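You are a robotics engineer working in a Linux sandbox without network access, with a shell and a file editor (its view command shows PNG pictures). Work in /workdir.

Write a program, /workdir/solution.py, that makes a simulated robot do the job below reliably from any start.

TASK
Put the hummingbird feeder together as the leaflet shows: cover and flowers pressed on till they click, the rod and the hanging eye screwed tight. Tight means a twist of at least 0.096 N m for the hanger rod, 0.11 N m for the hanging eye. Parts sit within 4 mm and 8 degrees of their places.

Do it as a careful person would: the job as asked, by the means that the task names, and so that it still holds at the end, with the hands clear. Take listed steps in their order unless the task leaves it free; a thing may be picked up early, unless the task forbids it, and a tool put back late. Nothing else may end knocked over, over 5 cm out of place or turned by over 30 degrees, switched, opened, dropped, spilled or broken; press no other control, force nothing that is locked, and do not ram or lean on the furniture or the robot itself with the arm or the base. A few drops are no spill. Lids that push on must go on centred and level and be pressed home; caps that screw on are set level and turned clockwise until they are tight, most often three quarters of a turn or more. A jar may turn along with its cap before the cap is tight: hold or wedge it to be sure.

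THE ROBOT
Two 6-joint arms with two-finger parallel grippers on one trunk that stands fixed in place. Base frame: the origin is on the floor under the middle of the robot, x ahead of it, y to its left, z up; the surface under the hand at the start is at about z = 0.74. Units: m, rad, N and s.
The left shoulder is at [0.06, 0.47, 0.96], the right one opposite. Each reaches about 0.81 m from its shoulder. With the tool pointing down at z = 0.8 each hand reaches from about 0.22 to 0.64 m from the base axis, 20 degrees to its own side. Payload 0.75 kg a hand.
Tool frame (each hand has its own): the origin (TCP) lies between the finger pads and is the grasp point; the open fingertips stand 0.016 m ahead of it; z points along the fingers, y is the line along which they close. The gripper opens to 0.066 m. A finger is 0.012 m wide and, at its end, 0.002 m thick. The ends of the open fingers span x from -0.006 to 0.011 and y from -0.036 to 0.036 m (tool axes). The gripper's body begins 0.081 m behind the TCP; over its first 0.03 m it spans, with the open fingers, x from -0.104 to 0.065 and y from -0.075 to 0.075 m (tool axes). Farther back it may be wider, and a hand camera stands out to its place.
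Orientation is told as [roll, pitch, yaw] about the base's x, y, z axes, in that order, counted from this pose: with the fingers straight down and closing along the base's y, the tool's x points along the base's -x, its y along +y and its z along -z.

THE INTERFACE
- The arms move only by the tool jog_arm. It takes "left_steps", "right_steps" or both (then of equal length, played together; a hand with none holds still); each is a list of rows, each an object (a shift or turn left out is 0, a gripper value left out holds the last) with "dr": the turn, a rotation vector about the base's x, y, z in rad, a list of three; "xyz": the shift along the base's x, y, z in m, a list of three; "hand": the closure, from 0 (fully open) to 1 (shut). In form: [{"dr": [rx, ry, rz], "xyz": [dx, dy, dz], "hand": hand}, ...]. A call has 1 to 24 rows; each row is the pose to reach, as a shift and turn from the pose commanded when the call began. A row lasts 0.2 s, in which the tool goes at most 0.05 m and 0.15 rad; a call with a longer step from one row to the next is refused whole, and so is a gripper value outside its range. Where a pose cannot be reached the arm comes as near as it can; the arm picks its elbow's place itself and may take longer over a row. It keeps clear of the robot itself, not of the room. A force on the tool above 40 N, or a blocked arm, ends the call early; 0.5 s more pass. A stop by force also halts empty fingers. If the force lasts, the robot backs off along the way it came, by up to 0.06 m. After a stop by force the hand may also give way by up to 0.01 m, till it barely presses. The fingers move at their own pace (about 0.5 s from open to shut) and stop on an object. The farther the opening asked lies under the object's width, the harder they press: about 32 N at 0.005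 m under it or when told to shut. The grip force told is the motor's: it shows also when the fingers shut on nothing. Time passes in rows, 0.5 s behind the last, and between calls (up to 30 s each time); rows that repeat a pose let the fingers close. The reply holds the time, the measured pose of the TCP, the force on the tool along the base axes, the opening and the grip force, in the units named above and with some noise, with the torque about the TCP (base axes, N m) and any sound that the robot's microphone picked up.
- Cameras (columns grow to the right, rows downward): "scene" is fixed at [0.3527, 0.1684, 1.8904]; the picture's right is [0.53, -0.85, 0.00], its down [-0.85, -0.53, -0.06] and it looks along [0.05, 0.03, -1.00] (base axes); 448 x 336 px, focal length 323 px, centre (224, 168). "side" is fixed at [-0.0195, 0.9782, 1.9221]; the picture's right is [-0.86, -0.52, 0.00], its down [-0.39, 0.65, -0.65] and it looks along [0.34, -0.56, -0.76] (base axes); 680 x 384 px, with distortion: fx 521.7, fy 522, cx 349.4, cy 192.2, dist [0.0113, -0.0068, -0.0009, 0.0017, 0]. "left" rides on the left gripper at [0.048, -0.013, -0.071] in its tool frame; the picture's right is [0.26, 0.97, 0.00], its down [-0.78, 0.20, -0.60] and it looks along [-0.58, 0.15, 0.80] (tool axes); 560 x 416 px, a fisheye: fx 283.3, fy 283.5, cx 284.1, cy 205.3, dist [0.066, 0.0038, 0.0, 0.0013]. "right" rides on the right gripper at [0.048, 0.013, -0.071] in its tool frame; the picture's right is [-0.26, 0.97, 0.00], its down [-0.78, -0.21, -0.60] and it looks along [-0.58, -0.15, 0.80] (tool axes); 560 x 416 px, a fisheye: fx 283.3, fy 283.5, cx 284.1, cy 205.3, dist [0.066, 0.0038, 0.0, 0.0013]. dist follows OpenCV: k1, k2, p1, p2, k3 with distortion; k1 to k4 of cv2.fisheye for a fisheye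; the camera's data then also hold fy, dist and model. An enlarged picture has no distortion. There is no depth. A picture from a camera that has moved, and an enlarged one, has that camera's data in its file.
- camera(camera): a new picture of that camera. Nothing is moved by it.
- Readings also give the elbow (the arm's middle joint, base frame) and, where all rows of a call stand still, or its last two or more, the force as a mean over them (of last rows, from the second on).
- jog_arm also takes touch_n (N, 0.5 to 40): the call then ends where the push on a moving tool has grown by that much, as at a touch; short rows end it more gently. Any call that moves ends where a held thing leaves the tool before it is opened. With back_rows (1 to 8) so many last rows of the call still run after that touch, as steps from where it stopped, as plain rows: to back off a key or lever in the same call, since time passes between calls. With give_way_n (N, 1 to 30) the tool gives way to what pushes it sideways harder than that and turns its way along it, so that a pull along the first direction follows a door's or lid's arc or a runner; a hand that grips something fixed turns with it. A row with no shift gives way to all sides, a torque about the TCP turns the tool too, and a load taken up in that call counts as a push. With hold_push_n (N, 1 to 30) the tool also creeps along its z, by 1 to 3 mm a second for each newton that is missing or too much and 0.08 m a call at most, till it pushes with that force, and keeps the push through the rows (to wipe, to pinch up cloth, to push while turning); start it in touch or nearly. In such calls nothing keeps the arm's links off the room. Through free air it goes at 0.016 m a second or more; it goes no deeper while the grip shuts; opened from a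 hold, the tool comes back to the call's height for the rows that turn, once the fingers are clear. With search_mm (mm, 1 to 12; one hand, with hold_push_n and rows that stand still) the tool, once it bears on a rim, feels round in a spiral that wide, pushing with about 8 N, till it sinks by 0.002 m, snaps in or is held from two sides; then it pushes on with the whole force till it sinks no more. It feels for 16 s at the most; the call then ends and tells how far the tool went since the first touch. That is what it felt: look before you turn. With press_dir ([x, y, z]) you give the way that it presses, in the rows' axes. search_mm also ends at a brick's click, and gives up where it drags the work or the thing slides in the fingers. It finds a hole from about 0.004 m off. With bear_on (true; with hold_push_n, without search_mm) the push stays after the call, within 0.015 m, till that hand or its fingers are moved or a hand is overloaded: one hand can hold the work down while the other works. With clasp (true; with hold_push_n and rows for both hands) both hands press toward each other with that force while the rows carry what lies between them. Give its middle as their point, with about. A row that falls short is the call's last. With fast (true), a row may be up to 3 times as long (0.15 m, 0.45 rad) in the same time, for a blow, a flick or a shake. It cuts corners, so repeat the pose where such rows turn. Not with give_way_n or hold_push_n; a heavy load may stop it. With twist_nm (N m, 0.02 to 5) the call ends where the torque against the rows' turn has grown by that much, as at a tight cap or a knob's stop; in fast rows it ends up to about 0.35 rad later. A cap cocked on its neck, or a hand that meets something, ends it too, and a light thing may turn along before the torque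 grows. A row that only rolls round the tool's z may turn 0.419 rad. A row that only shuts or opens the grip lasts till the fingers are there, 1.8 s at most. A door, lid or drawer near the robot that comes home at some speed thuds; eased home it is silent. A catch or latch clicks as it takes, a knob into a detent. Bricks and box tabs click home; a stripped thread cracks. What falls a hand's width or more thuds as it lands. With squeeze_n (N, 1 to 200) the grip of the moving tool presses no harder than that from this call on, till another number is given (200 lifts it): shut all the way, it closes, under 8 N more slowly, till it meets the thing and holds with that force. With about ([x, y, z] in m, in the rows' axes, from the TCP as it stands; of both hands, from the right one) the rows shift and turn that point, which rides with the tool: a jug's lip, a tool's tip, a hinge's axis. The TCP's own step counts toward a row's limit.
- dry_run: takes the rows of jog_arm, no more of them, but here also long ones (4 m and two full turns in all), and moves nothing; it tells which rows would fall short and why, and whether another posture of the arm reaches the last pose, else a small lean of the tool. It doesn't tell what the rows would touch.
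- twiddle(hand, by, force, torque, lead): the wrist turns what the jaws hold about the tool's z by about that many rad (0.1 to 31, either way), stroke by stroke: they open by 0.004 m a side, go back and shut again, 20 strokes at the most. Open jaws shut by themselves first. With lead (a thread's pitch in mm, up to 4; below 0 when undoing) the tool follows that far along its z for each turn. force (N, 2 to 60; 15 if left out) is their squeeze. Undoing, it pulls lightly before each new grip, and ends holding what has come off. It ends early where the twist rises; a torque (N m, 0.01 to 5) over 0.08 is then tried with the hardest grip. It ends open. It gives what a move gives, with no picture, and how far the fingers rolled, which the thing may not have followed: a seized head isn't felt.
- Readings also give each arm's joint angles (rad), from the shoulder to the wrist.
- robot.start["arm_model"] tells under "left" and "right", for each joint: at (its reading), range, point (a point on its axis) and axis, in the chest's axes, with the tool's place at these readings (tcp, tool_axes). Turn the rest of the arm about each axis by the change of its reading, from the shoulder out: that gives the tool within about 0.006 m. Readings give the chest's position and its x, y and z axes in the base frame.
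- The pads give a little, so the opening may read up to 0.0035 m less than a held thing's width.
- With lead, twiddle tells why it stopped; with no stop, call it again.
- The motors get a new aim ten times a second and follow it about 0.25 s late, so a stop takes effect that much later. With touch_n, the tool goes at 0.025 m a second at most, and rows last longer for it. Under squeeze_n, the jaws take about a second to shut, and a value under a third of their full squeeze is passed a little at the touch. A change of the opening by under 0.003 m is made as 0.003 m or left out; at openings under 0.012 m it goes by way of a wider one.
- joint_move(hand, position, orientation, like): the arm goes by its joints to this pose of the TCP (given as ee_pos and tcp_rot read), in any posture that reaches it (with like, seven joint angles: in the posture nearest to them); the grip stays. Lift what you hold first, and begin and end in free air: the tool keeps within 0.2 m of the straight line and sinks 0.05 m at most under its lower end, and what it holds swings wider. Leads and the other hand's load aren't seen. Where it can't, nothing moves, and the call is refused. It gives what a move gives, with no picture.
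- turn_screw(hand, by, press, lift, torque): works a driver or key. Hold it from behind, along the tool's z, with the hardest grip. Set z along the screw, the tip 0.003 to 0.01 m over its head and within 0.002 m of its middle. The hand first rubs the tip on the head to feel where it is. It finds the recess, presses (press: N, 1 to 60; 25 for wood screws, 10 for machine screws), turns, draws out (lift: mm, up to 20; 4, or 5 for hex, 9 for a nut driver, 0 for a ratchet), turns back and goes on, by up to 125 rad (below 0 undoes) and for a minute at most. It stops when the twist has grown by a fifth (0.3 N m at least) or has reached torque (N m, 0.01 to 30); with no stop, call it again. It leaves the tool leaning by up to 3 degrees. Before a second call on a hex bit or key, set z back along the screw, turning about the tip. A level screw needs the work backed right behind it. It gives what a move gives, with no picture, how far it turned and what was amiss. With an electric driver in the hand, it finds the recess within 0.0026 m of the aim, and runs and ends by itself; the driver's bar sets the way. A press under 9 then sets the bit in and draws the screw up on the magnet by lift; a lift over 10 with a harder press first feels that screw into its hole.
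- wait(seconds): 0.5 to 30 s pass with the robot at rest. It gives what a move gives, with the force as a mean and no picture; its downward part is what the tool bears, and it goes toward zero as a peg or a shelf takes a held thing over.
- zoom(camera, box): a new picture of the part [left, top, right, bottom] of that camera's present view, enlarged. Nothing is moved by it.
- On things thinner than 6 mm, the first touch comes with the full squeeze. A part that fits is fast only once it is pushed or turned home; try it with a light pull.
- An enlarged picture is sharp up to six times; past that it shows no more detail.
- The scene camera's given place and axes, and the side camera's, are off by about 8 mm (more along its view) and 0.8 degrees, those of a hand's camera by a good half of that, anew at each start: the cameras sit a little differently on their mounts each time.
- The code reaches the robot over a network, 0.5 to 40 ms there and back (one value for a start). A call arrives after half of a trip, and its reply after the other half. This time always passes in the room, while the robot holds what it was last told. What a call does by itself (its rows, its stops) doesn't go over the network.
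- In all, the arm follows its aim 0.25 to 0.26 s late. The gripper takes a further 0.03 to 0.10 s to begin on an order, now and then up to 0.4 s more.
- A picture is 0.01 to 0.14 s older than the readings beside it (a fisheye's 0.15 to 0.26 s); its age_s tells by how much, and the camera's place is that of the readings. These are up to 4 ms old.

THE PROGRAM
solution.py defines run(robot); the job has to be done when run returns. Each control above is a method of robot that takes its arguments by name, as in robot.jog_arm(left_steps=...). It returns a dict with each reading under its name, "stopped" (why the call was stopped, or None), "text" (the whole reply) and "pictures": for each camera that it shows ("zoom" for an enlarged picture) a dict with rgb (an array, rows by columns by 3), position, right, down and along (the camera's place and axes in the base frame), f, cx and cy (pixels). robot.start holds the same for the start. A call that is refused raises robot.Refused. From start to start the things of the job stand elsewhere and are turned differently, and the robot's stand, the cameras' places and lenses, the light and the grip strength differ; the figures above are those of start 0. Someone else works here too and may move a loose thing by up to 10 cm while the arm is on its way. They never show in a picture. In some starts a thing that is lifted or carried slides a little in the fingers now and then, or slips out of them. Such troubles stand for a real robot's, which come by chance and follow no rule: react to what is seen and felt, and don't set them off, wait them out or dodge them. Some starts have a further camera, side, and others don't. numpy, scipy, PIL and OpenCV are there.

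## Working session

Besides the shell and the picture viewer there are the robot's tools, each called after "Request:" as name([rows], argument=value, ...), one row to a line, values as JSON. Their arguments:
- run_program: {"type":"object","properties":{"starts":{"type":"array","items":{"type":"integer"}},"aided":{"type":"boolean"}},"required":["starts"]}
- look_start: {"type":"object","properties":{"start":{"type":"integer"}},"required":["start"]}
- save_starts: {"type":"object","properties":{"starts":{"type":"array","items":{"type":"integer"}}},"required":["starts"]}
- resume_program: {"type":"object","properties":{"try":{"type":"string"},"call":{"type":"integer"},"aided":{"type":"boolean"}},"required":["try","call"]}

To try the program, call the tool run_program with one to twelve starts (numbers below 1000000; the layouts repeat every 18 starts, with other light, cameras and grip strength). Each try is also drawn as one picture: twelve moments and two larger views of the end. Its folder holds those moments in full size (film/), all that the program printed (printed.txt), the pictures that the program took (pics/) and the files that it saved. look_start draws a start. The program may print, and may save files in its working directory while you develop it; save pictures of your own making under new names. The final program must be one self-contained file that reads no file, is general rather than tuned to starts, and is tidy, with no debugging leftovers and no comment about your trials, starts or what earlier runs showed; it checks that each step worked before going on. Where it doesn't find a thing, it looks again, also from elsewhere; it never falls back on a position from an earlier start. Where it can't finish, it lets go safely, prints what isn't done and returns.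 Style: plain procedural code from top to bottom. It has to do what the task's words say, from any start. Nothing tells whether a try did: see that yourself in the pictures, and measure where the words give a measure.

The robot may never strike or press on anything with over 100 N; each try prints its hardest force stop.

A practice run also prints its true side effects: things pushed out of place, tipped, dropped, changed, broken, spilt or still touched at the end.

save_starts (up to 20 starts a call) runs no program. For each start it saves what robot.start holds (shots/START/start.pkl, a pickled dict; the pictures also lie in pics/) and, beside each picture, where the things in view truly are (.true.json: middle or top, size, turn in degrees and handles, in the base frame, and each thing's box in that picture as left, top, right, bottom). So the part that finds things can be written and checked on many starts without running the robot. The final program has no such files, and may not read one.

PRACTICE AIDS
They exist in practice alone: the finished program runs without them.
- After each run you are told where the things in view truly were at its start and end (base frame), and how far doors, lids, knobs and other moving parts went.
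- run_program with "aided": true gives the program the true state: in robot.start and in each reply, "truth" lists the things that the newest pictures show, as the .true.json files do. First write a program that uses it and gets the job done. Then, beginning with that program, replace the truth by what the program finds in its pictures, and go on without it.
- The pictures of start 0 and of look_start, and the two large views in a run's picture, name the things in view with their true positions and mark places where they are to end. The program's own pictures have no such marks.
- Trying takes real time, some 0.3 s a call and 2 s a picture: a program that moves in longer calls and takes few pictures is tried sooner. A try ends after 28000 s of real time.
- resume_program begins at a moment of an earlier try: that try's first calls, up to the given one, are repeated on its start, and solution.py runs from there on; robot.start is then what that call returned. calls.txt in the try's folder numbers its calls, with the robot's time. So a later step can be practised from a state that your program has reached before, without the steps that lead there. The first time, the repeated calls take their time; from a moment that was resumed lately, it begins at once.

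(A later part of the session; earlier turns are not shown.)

```bash
cd /workdir && cat src/35_fit.py src/40_find.py src/50_calib.py
```

```text
# ---------------------------------------------------------------- fitting outlines

CONTRAST = dict(red=(1, -1, 0), gold=(0, 1, -1), clear=(-1, 0, 1))
DARK = 0.24
GAMMA = 2.2


def find_edges(view, colour, places, ways, reach):
    """Search across an outline for the edge of a material: its offset in pixels, and whether it was found."""
    offsets = np.arange(-reach - 3, reach + 3.1, 0.5)
    colours = sample(balanced(view), places[:, None] + ways[:, None] * offsets[:, None])
    share = colour_share(colours, colour)
    tint = np.log(colours + 0.06) @ np.float32(CONTRAST[colour])
    count = len(offsets) - 12

    def mean(values, first, last):
        return sum(values[:, k:k + count] for k in range(first, last)) / (last - first)

    if reach > 3:
        score = mean(share, 1, 6) - mean(share, 7, 12)
        good = score > 0.45
        score = score - 0.25 * np.abs(offsets[6:-6]) / reach
    else:
        step = mean(tint, 2, 6) - mean(tint, 7, 11)
        peak = np.pad((step[:, 1:-1] >= step[:, :-2]) & (step[:, 1:-1] >= step[:, 2:]), ((0, 0), (1, 1)))
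        good = peak & (step > (0.05 if colour == 'clear' else 0.12)) & (mean(share, 9, 13) < 0.4)
        score = good * (1 + np.minimum(step, 0.4) - 0.1 * np.abs(offsets[6:-6]))
    rows, best = np.arange(len(places)), score.argmax(axis=1)
    across = colours[rows[:, None], best[:, None] + np.arange(13)] ** GAMMA
    inner, outer = across[:, 1:3].mean(axis=1), across[:, 10:12].mean(axis=1)
    change = inner - outer - 0.6 * (inner - outer).mean(axis=1, keepdims=True)
    cover = ((across[:, 2:11] - outer[:, None]) * change[:, None]).sum(axis=2)
    cover /= np.maximum(((inner - outer) * change).sum(axis=1, keepdims=True), 1e-5)
    found = good[rows, best] & (outer.max(axis=1) > DARK ** GAMMA)
    return offsets[best + 6] + 0.5 * (np.clip(cover, 0, 1).sum(axis=1) - 4.5), found


def match(view, kind, pose, reach, camera=None):
    """Lay a part's outline on a picture: how far its edges lie off, and how a twist of the part would move them."""
    seen = inverse(view['pose'] if camera is None else camera) @ pose
    shape = KINDS[kind]
    size = view['f'] * max(shape.radius, shape.height / 3) / np.linalg.norm(seen[:3, 3])
    points, normals = outline(kind, inverse(seen)[:3, 3], int(np.clip(5 * size, 40, 700)))
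    X = apply(seen, points)
    places = pixels(view, X)
    ways = (pixels(view, X + 1e-5 * normals @ seen[:3, :3].T) - places) / 1e-5
    keep = (X[:, 2] > 0.02) & np.all((places > 5) & (places < np.array(view['rgb'].shape[1::-1]) - 6), axis=1)
    if not keep.any():
        return SimpleNamespace(off=np.zeros(0), effect=np.zeros((0, 6)), total=len(keep), absent=0)
    places, scale, ways = places[keep], np.linalg.norm(ways[keep], axis=1), unit(ways[keep])
    off, found = find_edges(view, shape.colour, places, ways, reach)
    inside = sample(balanced(view), (places - 2 * ways)[:, None])[:, 0]
    material = np.max([colour_share(inside, colour) for colour in {shape.colour, 'red', 'gold'}], axis=0)
    absent = ~found & (material < 0.2) & (inside.max(axis=1) > 1.5 * DARK)
    points, normals = apply(pose, points[keep]), normals[keep] @ pose[:3, :3].T
    effect = np.c_[np.cross(points, normals), normals] * scale[:, None]
    return SimpleNamespace(off=off[found], effect=effect[found], total=len(keep), absent=absent.sum(),places=places,found=found,local=apply(inverse(pose),points)[found],normal=(normals@pose[:3,:3])[found],scale=scale[found])


def weights(off, reach):
    return 1 / (1 + (off / (0.25 * reach)) ** 2) / (0.5 * reach) ** 2


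def fit(views, kind, pose, spread, reaches, pivot=None):
    """Move a part from pose, as far as spread allows about pivot's axes or its own, until its outline fits.

    Gives the pose and a score: the share of the outline that is seen, less the share that is plainly not there."""
    x, prior = np.zeros(6), np.diag(np.asarray(spread, float) ** -2)
    pivot = pose if pivot is None else pivot

    def pose_of(y):
        return pivot @ twist(y) @ inverse(pivot) @ pose
    for reach in reaches:
        matches = [match(view, kind, pose_of(x), reach) for view in views]
        off = np.concatenate([m.off for m in matches])
        effect = np.vstack([m.effect for m in matches]) @ twist_jacobian(pose_of, x)
        weight, step = weights(0.3 * off, reach), np.zeros(6)
        for _ in range(5):
            step = np.linalg.solve(effect.T * weight @ effect + prior, effect.T * weight @ off - prior @ x)
            weight = weights(off - effect @ step, reach)
        x = x + step
    confirmed = np.sum(np.abs(off - effect @ step) < 1.0)
    return pose_of(x), (confirmed - sum(m.absent for m in matches)) / sum(m.total for m in matches)


# ---------------------------------------------------------------- finding the parts from above

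AREA_LOW, AREA_HIGH = np.array([0.22, -0.45]), np.array([0.82, 0.76])
COUNTS = dict(ring=1, cover=1, bowl=1, moat=1, rod=1, flower=5, eye=1)
BANDS = dict(ring=(89, 93, 97, 103), cover=(0, 62, 70, 76), bowl=(0, 58, 68, 76), moat=(0, 22, 30, 35),
             flower=(0, 12, 18, 22), eye=(0, 8, 20, 24))
TRAY_HALF = np.array([0.165, 0.14])
RIM = 0.014


def scene_views():
    square = 0.17 * corners((-1, -1, 0), (1, 1, 0))
    return [close_view('scene', square + (x, y, TRAY)) for x in (0.39, 0.65) for y in (-0.3, 0.0, 0.3, 0.6)]


def map_point(cell, height):
    return np.array([*(AREA_LOW + np.asarray(cell) * MM), height])


def map_cells(points):
    return np.round((np.asarray(points)[..., :2] - AREA_LOW) / MM).astype(int)


def grown(mask, cells):
    return cv2.distanceTransform((~mask).astype(np.uint8), cv2.DIST_L2, 5) <= cells


def footprint(points):
    mask = np.zeros(map_cells(AREA_HIGH), np.uint8)
    return cv2.fillConvexPoly(mask, cv2.convexHull(map_cells(points)[:, ::-1].astype(np.int32)), 1) > 0


def tray_distance(tray, points):
    """How far points lie outside a tray's edge; below 0 within it."""
    return (np.abs(apply(inverse(tray), points)[..., :2]) - TRAY_HALF).max(axis=-1)


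def find_trays(image):
    white = cv2.resize(colour_share(image, 'white'), None, fx=0.5, fy=0.5, interpolation=cv2.INTER_AREA)
    grid = np.moveaxis(np.mgrid[-125:126, -125:126, :1], 0, -1)[:, :, 0] * 2 * MM
    yaws, scores = np.radians(np.arange(-20, 21, 2)), []
    for yaw in yaws:
        off = tray_distance(frame(turn(UP * yaw)), grid)
        inner, outer = (off < 0) & (off > -0.015), (off > 0) & (off < 0.015)
        scores.append(cv2.filter2D(white, -1, inner / inner.sum() - outer / outer.sum(), borderType=cv2.BORDER_CONSTANT))
    scores, trays = np.array(scores), []
    while len(trays) < 2 and scores.max() > 0.4:
        k, row, column = np.unravel_index(scores.argmax(), scores.shape)
        trays.append(frame(turn(UP * yaws[k]), map_point((2 * row + 0.5, 2 * column + 0.5), TABLE)))
        scores[:, max(0, row - 130):row + 130, max(0, column - 130):column + 130] = 0
    return trays


def support(point):
    """The height of the table or tray under a point."""
    return TRAY if any(tray_distance(tray, point) < -0.003 for tray in world.trays) else TABLE


def map_table(views):
    """Note how much flat room there is at each cell, and points on the trays' rims and on foreign things."""
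    image = top_view(views, AREA_LOW, AREA_HIGH, TRAY + 0.004)
    world.trays = find_trays(image)
    grid = np.moveaxis(np.mgrid[:image.shape[0], :image.shape[1], :1], 0, -1)[:, :, 0] * MM + (*AREA_LOW, TABLE)
    off = np.min([tray_distance(tray, grid) for tray in world.trays] + [np.ones(image.shape[:2])], axis=0)
    wood = (image[..., 0] > 0.7) & (image[..., 2] < 0.86 * image[..., 0]) & (image[..., 1] > 0.7 * image[..., 0])
    labels = cv2.connectedComponents((~grown(~wood, 3)).astype(np.uint8))[1]
    table = footprint(grid[(labels == np.bincount(labels[labels > 0]).argmax()) | (off < 0)][::7])
    known = wood | (off < 0.012)
    for part in world.parts:
        known |= grown(footprint(apply(part.pose, KINDS[part.kind].cloud)), 16)
    depth = cv2.distanceTransform((table & ~known).astype(np.uint8), cv2.DIST_L2, 5) * MM
    foreign, rim = depth > 0.012, (off < 0) & (off > -0.007)
    world.room = cv2.distanceTransform(np.pad(table & ~grown(foreign, 12) & ~rim, 1).astype(np.uint8),
                                       cv2.DIST_L2, 5)[1:-1, 1:-1] * MM
    world.fixed = np.vstack([(grid + RIM * UP)[::3, ::3][rim[::3, ::3]],
                             (grid + 2.5 * depth[..., None] * UP)[::6, ::6][foreign[::6, ::6]]])


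def round_spots(share, kind, count):
    """The cells of the map that look most like a round part of this kind."""
    first, last, out_first, out_last = BANDS[kind]
    radius = np.hypot(*np.mgrid[-out_last:out_last + 1, -out_last:out_last + 1])
    inner, outer = (radius >= first) & (radius <= last), (radius >= out_first) & (radius <= out_last)
    score = cv2.filter2D(share, -1, inner / inner.sum() - outer / outer.sum())
    spots = []
    while len(spots) < count and score.max() > 0.35:
        spots.append(np.unravel_index(score.argmax(), score.shape))
        cv2.circle(score, (int(spots[-1][1]), int(spots[-1][0])), last + 8, 0, -1)
    return spots


def lying_pose(kind, middle, angle):
    """A part on its side, its top toward angle."""
    R = turn(UP * angle) @ turn([0, np.pi / 2, 0])
    return frame(R, middle - R[:, 2] * KINDS[kind].height / 2)


def rod_guesses(share):
    brass = cv2.blur(share, (3, 3)) > 0.3
    labels = cv2.connectedComponents(grown(brass, 11).astype(np.uint8))[1] * brass
    guesses = []
    for label in np.flatnonzero(np.bincount(labels.ravel()) > 400)[1:]:
        cells = np.argwhere(labels == label)
        way = np.linalg.eigh(np.cov(cells.T))[1][:, 1]
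        along = (cells - cells.mean(axis=0)) @ way
        if 100 < np.ptp(along) < 180:
            middle = map_point(cells.mean(axis=0) + way * (along.max() + along.min()) / 2, TRAY + 0.009)
            guesses.append([lying_pose('rod', middle, np.arctan2(way[1], way[0]) + flip) for flip in (0, np.pi)])
    return guesses


def upright_guesses(share, kind):
    period = dict(ring=0.4, cover=0.4, flower=0.4, eye=1.0).get(kind)
    yaws = np.arange(6) * period * np.pi / 6 if period else [0.0]
    return [[frame(turn(UP * yaw), map_point(spot, support(map_point(spot, 0)))) for yaw in yaws]
            for spot in round_spots(share, kind, COUNTS[kind] + 2)]


def best_view(views, point):
    return max(views, key=lambda view: np.minimum(project(view, point), view['rgb'].shape[1::-1] - project(view, point)).min())


def resting_spread(pose, height=0.0006):
    """How a part that stands or lies on a level top may differ from a guess, about its own axes."""
    level = np.abs(pose[2, :3]) > 0.7
    return np.r_[np.where(level, 0.3, 0.003), np.where(level, height, 0.01)]


def detect(views, wanted):
    """Find so many parts of each kind in the scene camera's pictures."""
    image = top_view(views, AREA_LOW, AREA_HIGH, TRAY + 0.011)
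    shares = {colour: colour_share(image, colour) for colour in CONTRAST}
    found = []
    for kind in [kind for kind in COUNTS if kind in wanted]:
        share = shares[KINDS[kind].colour]
        fits = []
        for guesses in rod_guesses(share) if kind == 'rod' else upright_guesses(share, kind):
            view = best_view(views, guesses[0][:3, 3])
            fits.append(max((fit([view], kind, pose, resting_spread(pose), (8, 5, 3, 2, 2)) for pose in guesses),
                            key=lambda result: result[1]))
        for pose, score in sorted(fits, key=lambda result: -result[1])[:wanted[kind]]:
            if score > 0.15:
                found.append(SimpleNamespace(kind=kind, pose=pose, seated=False))
                share[footprint(apply(pose, KINDS[kind].cloud))] = 0
    return found


# ---------------------------------------------------------------- learning the arms' and cameras' errors

ARM_SPREAD = np.repeat([0.04, 0.015, 0.01, 0.008, 0.005], [6, 3, 3, 3, 3])
SHOT_SPREAD = np.repeat([0.002, 0.0004], 3)
SCENE_SPREAD = np.repeat([0.015, 0.012], 3)


def looking_pose(side, target, axes, distance):
    """The tool's pose at which its camera has target in the clear part of its picture."""
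    camera = target - axes @ unit(np.array([-0.28, 0.0, 1.0])) * distance
    return frame(axes, camera - axes @ world.arms[side].mount[:3, 3])


def survey_poses(side, count):
    """Poses that look at the parts and differ so much that the arm's errors can be told apart."""
    places = lambda *kinds: [part.pose[:3, 3] for part in world.parts if part.kind in kinds]
    cover, flowers = places('cover')[0], np.mean(places('flower'), axis=0)
    targets = [(cover + flowers) / 2, flowers, cover] + places('ring' if side == 'left' else 'moat')
    cloud, random, choices = obstacles(), np.random.default_rng(0), []
    for _ in range(4000):
        yaw, lean, roll = random.uniform((-np.pi, -0.6, -0.5), (np.pi, 0.8, 0.5))
        T = looking_pose(side, targets[random.integers(len(targets))], tool_axes(yaw, lean) @ turn([roll, 0, 0]),
                         random.uniform(0.19, 0.27))
        q = joints_for(side, T)
        if (len(choices) < 150 and within_limits(q + 0.1) and within_limits(q - 0.2) and abs(q[3]) < 1.3
                and clearance(T, OPEN, cloud) > 0.06):
            camera = inverse(true_camera(side, q))
            effect = twist_jacobian(lambda errors: camera @ true_camera(side, q, errors), np.zeros(18))
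            choices.append((T, q, effect * ARM_SPREAD / SHOT_SPREAD[:, None]))
    known, chosen = np.eye(18), []
    for _ in range(count):
        best = max(range(len(choices)), key=lambda k: np.linalg.slogdet(known + choices[k][2].T @ choices[k][2])[1])
        known += choices[best][2].T @ choices[best][2]
        chosen.append(choices.pop(best)[:2])
    poses, here = [], joints(side)
    while chosen:
        T, here = chosen.pop(int(np.argmin([np.abs(q - here).sum() for _, q in chosen])))
        poses.append(T)
    return poses


def rough_aim(view):
    """The turn of a hand's camera that lays the known parts best over their colours in its picture."""
    turns = np.radians(np.mgrid[-9:9.1:1.5, -9:9.1:1.5, -4:4.1:4].reshape(3, -1).T)
    matrices, score = Rotation.from_rotvec(turns).as_matrix(), -0.5 * np.linalg.norm(turns, axis=1)
    for colour in ('red', 'gold'):
        share = cv2.GaussianBlur(colour_share(balanced(view), colour), (0, 0), 3)
        for part in [part for part in world.parts if KINDS[part.kind].colour == colour]:
            cloud = KINDS[part.kind].cloud
            points = apply(inverse(view['pose']) @ part.pose, cloud[::len(cloud) // 30])
            score = score + np.sqrt(KINDS[part.kind].radius / 0.014) * sample(share, pixels(view, points @ matrices)).mean(axis=1)
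    return np.r_[turns[score.argmax()], 0, 0, 0]


def adjust(views, parts, reaches):
    """Fit the errors of the arms and the scene camera, and the parts' places, to all pictures at once."""
    spreads = dict(left=ARM_SPREAD, right=ARM_SPREAD, scene=SCENE_SPREAD)
    values = dict(left=world.arms['left'].errors, right=world.arms['right'].errors, scene=world.scene_errors)
    origins = [part.pose for part in parts]
    for k, part in enumerate(parts):
        spreads[k], values[k] = resting_spread(part.pose) * (1, 1, 1, 2, 2, 1), np.zeros(6)
        if part.kind == 'flower':
            spreads[k][:2] = 0.05
    for k, view in enumerate(views):
        spreads['shot', k], values['shot', k] = SHOT_SPREAD, view['aim']
    ends = np.cumsum([len(value) for value in values.values()])
    slots = {key: np.arange(end - len(values[key]), end) for key, end in zip(values, ends)}
    x = np.concatenate(list(values.values()))
    for reach in reaches:
        prior = np.concatenate([spreads[key] * (1e-3 if isinstance(key, tuple) and views[key[1]]['camera'] == 'scene' else
                                                max(1, reach - 3) if isinstance(key, tuple) else 1) for key in values]) ** -2
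        H, b = np.diag(prior), -prior * x
        effects = [twist_jacobian(lambda y: origin @ twist(y), x[slots[k]]) for k, origin in enumerate(origins)]
        for n, view in enumerate(views):
            own = np.r_[slots[view['camera']], slots['shot', n]]

            def camera_at(y):
                return camera_pose(view, y[:-6]) @ twist(y[-6:])
            camera, moved = camera_at(x[own]), twist_jacobian(camera_at, x[own])
            view['support'] = 0
            for k, part in enumerate(parts):
                m = match(view, part.kind, origins[k] @ twist(x[slots[k]]), reach, camera)
                if len(m.off) < max(10, m.absent):
                    continue
                weight = weights(m.off * (0.5 if reach > 3 else 1), reach) * 0.5
                J, columns = m.effect @ np.c_[-moved, effects[k]], np.r_[own, slots[k]]
                H[np.ix_(columns, columns)] += J.T * weight @ J
                b[columns] += J.T * weight @ m.off
                view['support'] += np.sum(np.abs(m.off) < 0.7)
        x = x + np.linalg.solve(H, b)
    world.scene_errors = x[slots['scene']]
    for side in SIDES:
        world.arms[side].errors = x[slots[side]]
    for k, part in enumerate(parts):
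        part.pose = origins[k] @ twist(x[slots[k]])
    for k, view in enumerate(views):
        view['aim'], view['pose'] = x[slots['shot', k]], camera_pose(view)


def look_over_table(wanted):
    """Park the arms and find the wanted parts with the scene camera."""
    for side in SIDES:
        withdraw(side)
    views = scene_views()
    if 'scene' not in world.white:
        world.white['scene'] = white_of(np.vstack([view['rgb'] for view in views]))
        world.trays = find_trays(top_view(views, AREA_LOW, AREA_HIGH, TRAY + 0.004))
    return views, detect(views, wanted)


def learn_errors():
    """Look at the parts from many poses and work out where the hands and cameras truly are."""
    views, world.parts = look_over_table(COUNTS)
    for _ in range(3):
        map_table(views)
        marks = [part for part in world.parts if part.kind != 'bowl']
        for view in views:
            view['aim'] = np.zeros(6)
        for side in SIDES:
            shots = []
            for T in survey_poses(side, 12):
                travel(side, T, margin=0.04)
                shots.append(wide_view(side))
            withdraw(side)
            world.white[side] = white_of(np.vstack([view['rgb'] for view in shots]))
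            for batch in (shots[:2], shots[2:5], shots[5:]):
                for view in batch:
                    view['pose'] = camera_pose(view)
                    view['aim'] = rough_aim(view)
                views += batch
                adjust(views, marks, (12, 9, 6, 4, 3))
        adjust(views, marks, (3, 2, 2, 2))
        world.trays = find_trays(top_view(views[:8], AREA_LOW, AREA_HIGH, TRAY + 0.004))
        note('survey', [v['support'] for v in views[8:]], np.degrees(np.std([v['aim'][:3] for v in views[8:]],0)))
        views, world.parts = look_over_table(COUNTS)
        if all(any(part.kind == mark.kind and gap(middle(part), middle(mark)) < 0.005 for part in world.parts)
               for mark in marks):
            break
    map_table(views)
```

```bash
cd /workdir && cat src/60_handle.py src/70_steps.py dev/tail.py dev/r7.py dev/r8.py
```

```text
# ---------------------------------------------------------------- planning grips

# height of the grip on the part, how far the fingertips' lowest corner reaches past it, width there, opening to come with
HOLDS = dict(bowl=(26, 9, 17.4, 34), ring=(7.3, 4.5, 5.7, 18), cover=(21, 7, 32, 46), flower=(20, 6.5, 26, 40),
             rod=(46, 4.3, 18, 30), moat=(13, 8, 50, 64), eye=(11, 7, 17.6, 34))
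HOVER = 0.045


def grasp_pose(kind, yaw, lean):
    """The tool's pose in the part's axes; the rod is taken as it lies, the other parts as they stand."""
    height, past = np.array(HOLDS[kind][:2]) * MM
    R = tool_axes(yaw, lean)
    down = (np.sign(lean) * heading(yaw) if kind == 'rod' else -UP) @ R
    ahead = (past - TIP_HALF * abs(down[0])) / down[2]
    point = height * UP + (0.092 * heading(yaw - np.pi / 2) if kind == 'ring' else 0)
    return frame(R, point + R @ (-TIP[0], 0, ahead - TIP[2]))


def grasp_yaws(part):
    if part.kind == 'eye':
        return np.radians([90, 270])
    if part.kind == 'flower':
        return np.radians(np.arange(18, 360, 36))
    if part.kind == 'ring':
        return np.radians(np.arange(5) * 72 + 126)
    if part.kind == 'rod':
        upward = np.arctan2(part.pose[2, 1], part.pose[2, 0])
        return upward + np.radians(np.r_[-20:21:5, 160:201:5])
    return np.radians(np.arange(0, 360, 15))


def grasp_leans(part):
    if part.kind in ('ring', 'bowl'):
        return [0.0]
    return np.radians(np.arange(-90, -44, 5) if part.kind == 'rod' else np.arange(-50, 51, 10))


def posture_cost(side, T, width, cloud, least=0.002):
    """How awkward it is to come down to the pose T; inf where it cannot be done."""
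    cost = 0.0
    for height in (0, 0.02, HOVER):
        q = joints_for(side, shifted(T, height * UP))
        if not within_limits(q):
            return np.inf
        cost = max(cost, 0.3 * abs(q[3]) + 0.05 * abs(q[5]) + 1.5 * max(0, 0.9 - q[2]) + 1.5 * max(0, 0.7 - q[4]))
    room = min(clearance(shifted(T, height * UP), width, cloud) for height in (0, 0.015, 0.03))
    lean = angle_between(T[:3, 2], -UP)
    return cost + 40 * max(0, 0.01 - room) + 0.7 * lean ** 2 + 0.15 * lean if room > least else np.inf


def best_pick(side, part, lean, cloud):
    width = HOLDS[part.kind][3] * MM
    return min((posture_cost(side, part.pose @ grasp_pose(part.kind, yaw, lean), width, cloud), yaw)
               for yaw in grasp_yaws(part))


def best_drop(side, kind, grasp, seat, cloud):
    """The cost and the tool's pose for setting a part so held on a seat, turned about the upright as suits the arm."""
    width, centre = (HOLDS[kind][2] + 8) * MM, frame(None, apply(seat, (0, 0, KINDS[kind].height / 2)))
    poses = [centre @ frame(turn(UP * yaw)) @ inverse(centre) @ seat @ grasp for yaw in np.radians(np.arange(0, 360, 12))]
    return min(((posture_cost(side, T, width, cloud), T) for T in poses), key=lambda choice: choice[0])


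def plan_move(part, seat, sides=SIDES):
    """The cheapest (cost, side, lean) that takes the part from where it is to the seat."""
    cloud, plans = obstacles(part), []
    for side in sides:
        for lean in grasp_leans(part):
            cost, yaw = best_pick(side, part, lean, cloud)
            if np.isfinite(cost):
                cost += best_drop(side, part.kind, grasp_pose(part.kind, yaw, lean), seat, cloud)[0]
                plans.append((cost, side, lean))
    return min(plans, default=(np.inf, 'left', 0.0))


# ---------------------------------------------------------------- looking at parts from near by

def box_of(part, margin):
    cloud = KINDS[part.kind].cloud
    return apply(part.pose, corners(cloud.min(axis=0) - margin, cloud.max(axis=0) + margin))


def reaches(view, part, off):
    """Ever shorter search lengths for a part that may lie so far off."""
    reach = off * view['f'] / np.linalg.norm(middle(part) - view['pose'][:3, 3])
    return [r for r in (40, 28, 20, 14, 10, 7) if r < reach] + [7, 5, 3, 3, 2, 2]


def locate(view, part, spread, off, least=0.15, pivot=None, twists=((0, 0, 0),)):
    pivot = part.pose if pivot is None else pivot
    starts = [pivot @ frame(turn(spin)) @ inverse(pivot) @ part.pose for spin in twists]
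    pose, score = max((fit([view], part.kind, start, spread, reaches(view, part, off), pivot) for start in starts),
                      key=lambda result: result[1])
    note('locate', part.kind, round(score, 2), 1000 * (pose - part.pose)[:3, 3], np.degrees(turn_vector(pose[:3, :3] @ part.pose[:3, :3].T)), view=view, parts=[(part.kind, pose)])
    if score < least:
        raise Trouble(f'the {part.kind} is not where it was')
    part.pose = pose


def look_at(side, part, off=0.005):
    spins = [-0.4, 0, 0.4] if part.kind == 'flower' else [0]
    locate(close_view(side, box_of(part, off + 0.003)), part, resting_spread(part.pose, 2e-5), off,
           twists=[(0, 0, spin) for spin in spins])


def look_in_hand(side, part, view):
    hand = true_tool(side, view['joints'])
    part.pose = hand @ part.in_hand
    twists = [(0, 0, spin) for spin in (np.arange(-4, 5) * 0.08 if part.kind == 'ring' else [0])]
    locate(view, part, (0.02, 0.05, 0.1, 0.002, 0.0005, 0.0003), 0.004, 0.05, hand @ frame(None, 0.7 * TIP), twists)
    part.in_hand = inverse(hand) @ part.pose


def the(kind):
    return next(part for part in world.parts if part.kind == kind)


def feeder_base():
    """The part of the feeder that tells best where it stands."""
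    return the('cover') if the('cover').seated else the('bowl')


def look_at_feeder(view, least=0.05):
    base = feeder_base()
    before = base.pose
    locate(view, base, resting_spread(base.pose, 2e-5) * (0.1, 0.1, 1, 1, 1, 1), 0.004, least)
    for part in world.parts:
        if part.seated and part is not base:
            part.pose = base.pose @ inverse(before) @ part.pose


def look_down_on(side, part, distance):
    """Hold the camera straight over a part and take a picture of it."""
    cloud = obstacles()
    poses = [looking_pose(side, middle(part), tool_axes(yaw, -0.27), distance) for yaw in np.radians(np.arange(0, 360, 20))]
    cost, T = min(((posture_cost(side, T, OPEN, cloud) + 0.1 * turn_between(T, tool(side)), T) for T in poses),
                  key=lambda choice: choice[0])
    if not np.isfinite(cost):
        raise Trouble(f'the {side} hand cannot look down on the {part.kind}')
    set_opening(side, OPEN)
    travel(side, T)
    return close_view(side, box_of(part, 0.012))


# ---------------------------------------------------------------- taking, carrying and setting down

def sounds():
    return [line for line in world.reading['text'].splitlines() if not line.startswith(('t:', 'left', 'right', 'chest', 'stop'))]


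def lower(side, depth, force):
    """Go straight down by depth, or until something is touched; tells whether it was."""
    start, count = tool(side), int(max(depth, 0) / 0.003) + 1
    path = [joints_for(side, shifted(start, -depth * UP * min(1, k / count))) for k in range(1, count + 2)]
    stopped = follow(side, path, touch_n=force)
    note('lower', round(1000 * depth, 1), 1000 * (tool(side) - start)[:3, 3], bool(stopped), world.reading[side + '_force'], sounds())
    return bool(stopped)


def press(side, force, seconds=1.6, **options):
    """Push straight down with the given force; tells whether something clicked."""
    start = tool(side)
    reply = call('jog_arm', **{side + '_steps': [dict(xyz=[0, 0, 0])] * round(seconds / 0.2)}, hold_push_n=force,
                 press_dir=[0, 0, -1], **options)
    note('press', force, 1000 * (tool(side) - start)[:3, 3], reply['stopped'], reply[side + '_force'], sounds())
    return bool(sounds())


def pick_pose(side, part, lean):
    cost, yaw = best_pick(side, part, lean, obstacles(part))
    if not np.isfinite(cost):
        raise Trouble(f'the {side} hand cannot get at the {part.kind}')
    return part.pose @ grasp_pose(part.kind, yaw, lean)


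def take(side, part, lean):
    """Come down over a part, look at it once more, and close the fingers on it."""
    withdraw(SIDES[side == 'left'])
    width, wide = np.array(HOLDS[part.kind][2:]) * MM
    set_opening(side, OPEN)
    travel(side, shifted(pick_pose(side, part, lean), HOVER * UP))
    look_at(side, part)
    goal = pick_pose(side, part, lean)
    set_opening(side, wide)
    if turn_between(tool(side), goal) > 0.1:
        travel(side, shifted(goal, HOVER * UP))
    settle(side, shifted(goal, 0.015 * UP), 0.001, 3)
    lower(side, tool(side)[2, 3] - goal[2, 3], 8)
    note('at grasp', 1000 * (tool(side) - goal)[:3, 3])
    set_opening(side, 0)
    note('grip', opening(side), world.reading[side + '_gripper_force'])
    if abs(opening(side) - width + 0.001) > 0.004:
        raise Trouble(f'the {part.kind} is not between the fingers')
    part.in_hand = inverse(tool(side)) @ part.pose
    part.in_hand[1, 3] -= (inverse(tool(side)) @ goal)[1, 3]


def aimed(side, part, seat):
    """The tool's pose that puts the held part on the seat, turned about the upright as it is now."""
    centre = frame(None, (0, 0, KINDS[part.kind].height / 2))
    offset = (tool(side) @ part.in_hand)[:3, :3] @ seat[:3, :3].T
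    yaw = np.arctan2(offset[1, 0] - offset[0, 1], offset[0, 0] + offset[1, 1])
    return frame(turn(UP * yaw) @ seat[:3, :3], (seat @ centre)[:3, 3]) @ inverse(part.in_hand @ centre)


def carry_over(side, part, seat, height):
    cost, goal = best_drop(side, part.kind, inverse(part.in_hand), seat, obstacles(part))
    if not np.isfinite(cost):
        raise Trouble(f'the {side} hand cannot bring the {part.kind} to its place')
    check_free(side, line_to(side, shifted(tool(side), 0.02 * UP), 0.01))
    travel(side, shifted(goal, height * UP), part)


def let_go(side, part, rise=HOVER):
    part.pose = tool(side) @ part.in_hand
    set_opening(side, HOLDS[part.kind][3] * MM)
    check_free(side, line_to(side, shifted(tool(side), rise * UP)))


# ---------------------------------------------------------------- the steps of the leaflet

# the part's height on the feeder's base part when it is home, and how far above that it first meets the feeder
SEATS = dict(ring=(12.6, 21.4), cover=(27.5, 6.5), flower=(3.5, 7.5), rod=(-4.2, 31), moat=(99.4, 31.7), eye=(123.4, 8))


def seat_of(kind, hole=None):
    place = np.eye(4) if hole is None else fifths(0.044)[hole]
    return feeder_base().pose @ shifted(place, SEATS[kind][0] * MM * UP)


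def insert(side, part, hole=None):
    """Line the held part up over its seat by sight and lower it; gives how far above the seat it comes to rest."""
    mouth = SEATS[part.kind][1] * MM
    carry_over(side, part, seat_of(part.kind, hole), mouth + 0.018)
    for _ in range(2):
        view = close_view(side, np.vstack([box_of(feeder_base(), 0.005), apply(tool(side) @ part.in_hand, KINDS[part.kind].cloud)]))
        look_in_hand(side, part, view)
        if part.kind != 'cover':
            look_at_feeder(view)
        goal = aimed(side, part, seat_of(part.kind, hole))
        settle(side, shifted(goal, (mouth + 0.004) * UP), 0.0005)
        note('settled', 1000 * (tool(side) - goal)[:3, 3])
    lower(side, mouth + 0.008, 4)
    note('z', 1000 * (tool(side) - goal)[:3, 3])
    return tool(side)[2, 3] - goal[2, 3]

# ---- development only
import pickle as _pk, time as _time
np.set_printoptions(precision=2,suppress=True,linewidth=200)
_call=call; NCALL=[0]; NPIC=[0]
def call(control, **a):
    NCALL[0]+=1
    before={h:read_pose(h) for h in SIDES}
    r=_call(control, **a)
    if 'left_ee_pos' in r:
        for h in SIDES:
            rows=a.get(h+'_steps')
            if rows or a.get('hand')==h:
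                want=1000*np.array(rows[-1].get('xyz',(0,0,0))) if rows else np.zeros(3)
                got=1000*(read_pose(h)-before[h])[:3,3]
                o={k:v for k,v in a.items() if not k.endswith('_steps')}
                open('trace.txt','a').write(f"[{NCALL[0]}] {control} {h[0]} n={len(rows or [])} want {want} got {got} F {r[h+'_force']} M {r[h+'_moment']} gap {r[h+'_finger_gap']} {o} {r['stopped'] or ''} {[x for x in sounds() if 'joints allow' not in x]}\n")
    return r
_follow=follow
def follow(side,path,**o):
    arm=world.arms[side]; q0=joints(side); l0=arm.lead.copy(); aims,lead=aims_along(side,path)
    st=_follow(side,path,**o)
    if getattr(world.robot,'real',1): _pk.dump(dict(n=NCALL[0],side=side,q0=q0,l0=l0,aim=aims[-1],lead=lead,q1=joints(side),goal=path[-1],F=world.reading[side+'_force'],M=world.reading[side+'_moment'],st=st,o=o),open('moves.pkl','ab'))
    return st
def overlay(view,parts,scale=1,cam=None):
    im=cv2.resize(view['rgb'],None,fx=scale,fy=scale,interpolation=cv2.INTER_CUBIC)
    for p in parts:
        m=match(view,p.kind,p.pose,3,cam)
        if not hasattr(m,'places'): continue
        for u,k in zip(m.places,m.found): cv2.circle(im,tuple(np.round(((u+.5)*scale-.5)*8).astype(int).tolist()),6,(0,255,0) if k else (0,80,255),-1,cv2.LINE_AA,3)
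    return im
LOG=[]
def note(*a,view=None,parts=()):
    s=' '.join([f'[{NCALL[0]}]']+[str(x) for x in a])
    if view is not None:
        NPIC[0]+=1; name=f'v{NCALL[0]:04d}_{NPIC[0]}'; s+=' '+name
        if getattr(world.robot,'real',1):
            _pk.dump(({k:v for k,v in view.items() if k!='balanced'},parts,{h:tool(h) for h in SIDES}),open(name+'.pkl','wb'))
            cv2.imwrite(name+'.jpg',overlay(view,[SimpleNamespace(kind=k,pose=T) for k,T in parts])[:,:,::-1])
    LOG.append(s)
    if getattr(world.robot,'real',1): open('log.txt','a').write(s+'\n')
    else: print(s)
def begin(robot):
    world.robot, world.reading = robot, robot.start
    world.scene_errors = np.zeros(6)
    world.lenses = robot.start['pictures']
    world.arms = {side: describe_arm(robot.start, side) for side in SIDES}
    world.fixed = np.zeros((0, 3)); world.parts = []; world.white={}; world.trays=[]
def checkpoint(name):
    call('wait',seconds=.5)
    _pk.dump((NCALL[0],{k:v for k,v in vars(world).items() if k not in('robot',)}),open(f'state_{name}.pkl','wb')); note('CHECKPOINT',name)
def restore(robot,path):
    NCALL[0],d=_pk.load(open(path,'rb')); vars(world).update(d); world.robot=robot
    for a in world.arms.values():
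        if not hasattr(a,'play'): a.play=PLAY.copy(); a.lead=np.zeros(6)
    for p in world.parts: p.seated=getattr(p,'seated',False)
    if 'left_ee_pos' in robot.start: world.reading=robot.start
def truth_parts(things):
    out=[]
    for t in things:
        n=t['name'].split()[-1]
        if n not in KINDS: continue
        c=np.array(t['centre']); R=turn(UP*np.radians(t['yaw']-90))
        if n=='rod': R=turn(UP*np.radians(t['yaw']+180))@turn([np.pi/2,0,0])
        out.append(SimpleNamespace(kind=n,pose=frame(R,c-R[:,2]*KINDS[n].height/2)))
    return out
def rel(A,B):
    D=inverse(A)@B; return 1000*D[:3,3], np.degrees(turn_vector(D[:3,:3]))
def run(robot):
    restore(robot,'/workdir/runs/024_start0/state_flowers.pkl'); NCALL[0]=291
    side='left'
    press(side,20,1.0,search_mm=3)
    note(world.reading['text'])
    press(side,1); set_opening(side,.04); line_to(side,shifted(tool(side),.04*UP))
    look_at_feeder(look_down_on(side,the('cover'),.19))
    checkpoint('flowers')
    rod=the('rod')
    cost, side, lean = plan_move(rod, seat_of('rod'),['left']); note('PLAN',cost,side,lean)
    take(side,rod,lean)
    checkpoint('rodheld')
    insert(side,rod)
    checkpoint('rodin')
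def run(robot):
    restore(robot,'/workdir/runs/027_start0/state_rodin.pkl')
    side='left'; rod=the('rod')
    let_go(side,rod,0.0)
    check_free(side,line_to(side,shifted(tool(side),-.05*tool(side)[:3,2]+0.01*UP)))
    rod.pose=shifted(seat_of('rod'),.0076*UP)
    set_opening(side,.04)
    cloud=obstacles(rod)
    poses=[frame(tool_axes(y),apply(rod.pose,(0,0,.094+.0155))) for y in np.radians(np.arange(0,360,15))]
    T=min(poses,key=lambda T:abs(joints_for(side,T)[5]))
    travel(side,shifted(T,.055*UP))
    view=close_view(side,box_of(rod,.01)); locate(view,rod,(.05,.05,.01,.001,.001,.001),.005,-1); note(rel(seat_of('rod'),rod.pose))
    settle(side,shifted(T,.01*UP),.0006); lower(side,tool(side)[2,3]-T[2,3],6)
    checkpoint('collar')
    for k in range(4):
        t0=tool(side); r=call('twiddle',hand=side,by=6.28,force=15,torque=0.13,lead=1.25)
        note('twiddle',1000*(tool(side)-t0)[:3,3],r['stopped'],sounds(),r['left_moment'],r['t'],opening(side))
        view=close_view(side,box_of(the('cover'),.01)); look_at_feeder(view,-1); locate(view,rod,(.02,.02,.01,.001,.001,.003),.005,-1); note(rel(seat_of('rod'),rod.pose))
```

```bash
cd /workdir && cat dev/d.py dev/r2.py dev/r5.py dev/r6.py; ls runs
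```

```text
import sys,pickle,time; sys.path.insert(0,'/workdir'); sys.path.insert(0,'/workdir/dev')
from solution import *
np.set_printoptions(precision=2,suppress=True,linewidth=170)
STARTS=[0,5,6,12,13,14,15,17]
def load(s):
    D=pickle.load(open(f'/workdir/runs/013_start{s}/tiles.pkl','rb')); begin(SimpleNamespace(start=D['start'],real=0))
    world.white={'scene':white_of(np.vstack([v['rgb'] for v in D['tiles']]))}
    for h in SIDES: world.white[h]=white_of(np.vstack([v['rgb'] for v in D['views'] if v['camera']==h]))
    world.trays=find_trays(top_view(D['tiles'],AREA_LOW,AREA_HIGH,TRAY+.004))
    return D
def show(ims,cols,name='m',w=None):
    ims=[(np.clip(i,0,1.15)*220).astype(np.uint8) if i.dtype!=np.uint8 else i for i in ims]
    if w: ims=[cv2.resize(i,(w,int(w*i.shape[0]/i.shape[1])),interpolation=cv2.INTER_AREA) for i in ims]
    H=max(i.shape[0] for i in ims); W=max(i.shape[1] for i in ims); out=np.zeros((H*((len(ims)+cols-1)//cols),W*cols,3),np.uint8)
    for k,i in enumerate(ims): out[k//cols*H:k//cols*H+i.shape[0],k%cols*W:k%cols*W+i.shape[1]]=i
    cv2.imwrite(f'/workdir/pics/{name}.png',out[:,:,::-1])
def classes(b):
    return np.dstack([np.maximum(colour_share(b,'red'),colour_share(b,'white')*.5),np.maximum(colour_share(b,'gold'),colour_share(b,'white')*.5),colour_share(b,'clear')])
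def centre(p): return apply(p.pose,(0,0,KINDS[p.kind].height/2))
def errs(parts,truth):
    T=truth_parts(truth); out=[]
    for p in parts:
        c=[t for t in T if t.kind==p.kind]
        if c: t=min(c,key=lambda t:np.linalg.norm(centre(t)-centre(p))); out.append(1000*(centre(p)-centre(t)))
        else: out.append(np.full(3,np.nan))
    return np.array(out)
def loadcal(s):
    D=load(s); C=pickle.load(open(f'/workdir/dev/cal{s}.pkl','rb')); world.parts=C['parts']; world.scene_errors=C['scene']
    for h in SIDES: world.arms[h].errors=C['errors'][h]
    for v,a in zip(D['tiles']+D['views'],C['aims']): v['aim']=a; v['pose']=camera_pose(v)@twist(a)
    return D
def groups(rows):
    out={}
    for kind,m in rows:
        for L,N,o,sc in zip(m.local*1000,m.normal,m.off,m.scale):
            r=np.hypot(L[0],L[1]); z=L[2]; nr=(N[0]*L[0]+N[1]*L[1])/max(r,1e-6)
            if kind=='cover' and 30<r<58: key=('hole',round(z,1))
            elif kind=='ring' and r>87: key=('hoop','out' if nr>.3 else 'in' if nr<-.3 else 'flat')
            elif kind=='ring' and r>69: key=('spoke',0)
            elif kind=='flower' and z>19: key=('petal',round(z,1),round(r*2)/2)
            elif kind=='eye' and z>16.1: key=('hoop','y' if abs(N[0])>.7 else 'out' if N@(L-(0,0,27.5))>0 else 'in')
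            else:
                cre=np.abs(np.array(CREASE.get(kind,[]))-z).min()<.01
                key=(round(r,1),round(z,1) if cre else 'side')
            out.setdefault((kind,)+key,[]).append((o,sc/1000))
    for k in sorted(out,key=str):
        a=np.array(out[k])
        if len(a)>60: print(k,len(a),'px %.2f mm %.2f mad %.2f sc %.1f'%(np.median(a[:,0]),np.median(a[:,0]/a[:,1]),np.median(np.abs(a[:,0]-np.median(a[:,0]))),np.median(a[:,1])))
CREASE={k:[z for z,n in zip(*np.unique(np.round(v.rows[np.abs(v.rows[:,1,2]-v.rows[:,2,2])>.01,0,2]*1000,3),return_counts=True))] for k,v in KINDS.items()}
import ana0
def closeups():
    D=loadcal(0); out=[]
    for run in ('004_start0','011_start0'):
        for p in ana0.load('/workdir/runs/'+run)[1]:
            if p['kind']!='zoom': continue
            v=as_view(p['cam'],{k:p[k] for k in ('rgb','position','right','down','along','f','cx','cy')})
            part=min(world.parts,key=lambda q:np.linalg.norm(project(v,centre(q))-280)/50+np.linalg.norm(centre(q)-v['pose'][:3,3])/.05)
            out.append((v,part,p['file']))
    return out
import glob
def state(run,name):
    restore(SimpleNamespace(start={},real=0),glob.glob(f'/workdir/runs/{run}*/state_{name}.pkl')[0])
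def shot(run,n):
    return pickle.load(open(sorted(glob.glob(f'/workdir/runs/{run}*/v{n:04d}_*.pkl'))[0],'rb'))
def P(kind,pose): return SimpleNamespace(kind=kind,pose=pose)
def rel(A,B):
    D=inverse(A)@B; return 1000*D[:3,3], np.degrees(turn_vector(D[:3,:3]))
def moves(run):
    out=[]; f=open(glob.glob(f'/workdir/runs/{run}*/moves.pkl')[0],'rb')
    while True:
        try: out.append(pickle.load(f))
        except EOFError: return out
def run(robot):
    restore(robot,'/workdir/runs/014_start0/state_cal.pkl')
    bowl, ring = the('bowl'), the('ring')
    seat = frame(None,(0.43,0.245,TABLE))
    cost, side, yaw, lean = plan_move(bowl, seat, ['left']); note(cost,side,yaw,lean)
    take(side,bowl,yaw,lean)
    goal = best_drop(side,'bowl',inverse(bowl.in_hand),seat,obstacles(bowl))[1]
    line_to(side, shifted(tool(side),0.03*UP))
    look_in_hand(side,bowl,close_view(side,box_of(bowl,.02)))
    travel(side, shifted(goal,0.02*UP), bowl)
    settle(side, shifted(aimed(side,bowl,seat),0.006*UP),0.002,3)
    lower(side,0.012,4)
    let_go(side,bowl)
    note('bowl', 1000*bowl.pose[:3,3])
    bowl.pose=frame(None,(*bowl.pose[:2,3],TABLE))
    look_at(side,bowl)
    checkpoint('bowl')
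    seat = lambda: bowl.pose@frame(None,(0,0,.0126))
    cost, side, yaw, lean = plan_move(ring, seat(), ['left']); note(cost,side,yaw,lean)
    take(side,ring,yaw,lean)
    goal = best_drop(side,'ring',inverse(ring.in_hand),seat(),obstacles(ring))[1]
    travel(side, shifted(goal,0.04*UP), ring)
    for k in range(2):
        view=wide_view(side)
        look_in_hand(side,ring,view)
        locate(view,bowl,resting_spread(bowl.pose),0.003)
        goal=aimed(side,ring,seat())
        settle(side,shifted(goal,0.026*UP),0.0006)
        note('settled',1000*(tool(side)-goal)[:3,3])
    lower(side,0.032,4)
    view=wide_view(side); look_in_hand(side,ring,view)
    note('ring',1000*(ring.pose-seat())[:3,3])
    let_go(side,ring)
    look_at(side,ring)
    checkpoint('ring')
def run(robot):
    restore(robot,'/workdir/runs/020_start0/state_ring.pkl')
    bowl, ring, cover = the('bowl'), the('ring'), the('cover')
    seat = lambda: bowl.pose@frame(None,(0,0,.026))
    side='left'
    view=look_down_on(side,bowl,.19)
    locate(view,bowl,resting_spread(bowl.pose),0.003); locate(view,ring,resting_spread(ring.pose),0.003)
    note('bowl',1000*bowl.pose[:3,3],'ring',1000*ring.pose[:3,3])
    cost, side, yaw, lean = plan_move(cover, seat()); note(cost,side,yaw,lean)
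    take(side,cover,yaw,lean)
    goal = best_drop(side,'cover',inverse(cover.in_hand),seat(),obstacles(cover))[1]
    travel(side, shifted(goal,0.04*UP), cover)
    for k in range(2):
        view=close_view(side,box_of(ring,.005))
        look_in_hand(side,cover,view)
        old=ring.pose; locate(view,ring,resting_spread(ring.pose),0.003,-1); bowl.pose=shifted(bowl.pose,(ring.pose-old)[:3,3])
        goal=aimed(side,cover,seat())
        settle(side,shifted(goal,0.012*UP),0.0006)
        note('settled',1000*(tool(side)-goal)[:3,3])
    checkpoint('over')
    lower(side,0.016,4); note('z',1000*(tool(side)-goal)[:3,3])
    for f in (8,14,20,28):
        press(side,f); note('z',1000*(tool(side)-goal)[:3,3])
    let_go(side,cover)
    look_at(side,cover); note('cover',rel(bowl.pose,cover.pose))
    checkpoint('cover')
def run(robot):
    restore(robot,'/workdir/runs/022_start0/state_cover.pkl')
    bowl, ring, cover = the('bowl'), the('ring'), the('cover')
    side='left'
    cover.pose=frame(turn(UP*np.arctan2(cover.pose[1,0],cover.pose[0,0])),(*cover.pose[:2,3],TABLE+.0275))
    bowl.pose[:2,3]=ring.pose[:2,3]=cover.pose[:2,3]
    bowl.seated=ring.seated=cover.seated=True
    look_at_feeder(look_down_on(side,cover,.19))
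    flowers=sorted([p for p in world.parts if p.kind=='flower'],key=lambda p:-p.pose[1,3])
    for k,fl in enumerate(flowers):
        cost, side, lean = plan_move(fl, seat_of('flower',k)); note('PLAN',cost,side,lean)
        take(side,fl,lean)
        insert(side,fl,k)
        for f in (8,14,20,28):
            if press(side,f,1.2): break
        press(side,1)
        let_go(side,fl,.03)
        view=close_view(side,box_of(cover,.005)); look_at_feeder(view); locate(view,fl,(.05,.05,.1,.002,.002,.002),.003,0); note('flower',rel(seat_of('flower',k),fl.pose))
        fl.seated=True
    checkpoint('flowers')
    rod=the('rod')
    cost, side, lean = plan_move(rod, seat_of('rod'),['left']); note('PLAN',cost,side,lean)
    take(side,rod,lean)
    checkpoint('rodheld')
    insert(side,rod)
    checkpoint('rodin')
002_start0
003_start0
004_start0
005_start0
005_start18
005_start3
006_start0
007_start0
008_start0
009_start0
010_start0
011_start0
012_start0
013_start0
013_start12
013_start13
013_start14
013_start15
013_start17
013_start5
013_start6
014_start0
015_start0
016_start0
017_start0
017_start6
018_start0
019_start0
020_start0
021_start0
022_start0
023_start0
024_start0
025_start0
026_start0
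027_start0
028_start0
029_start0
```

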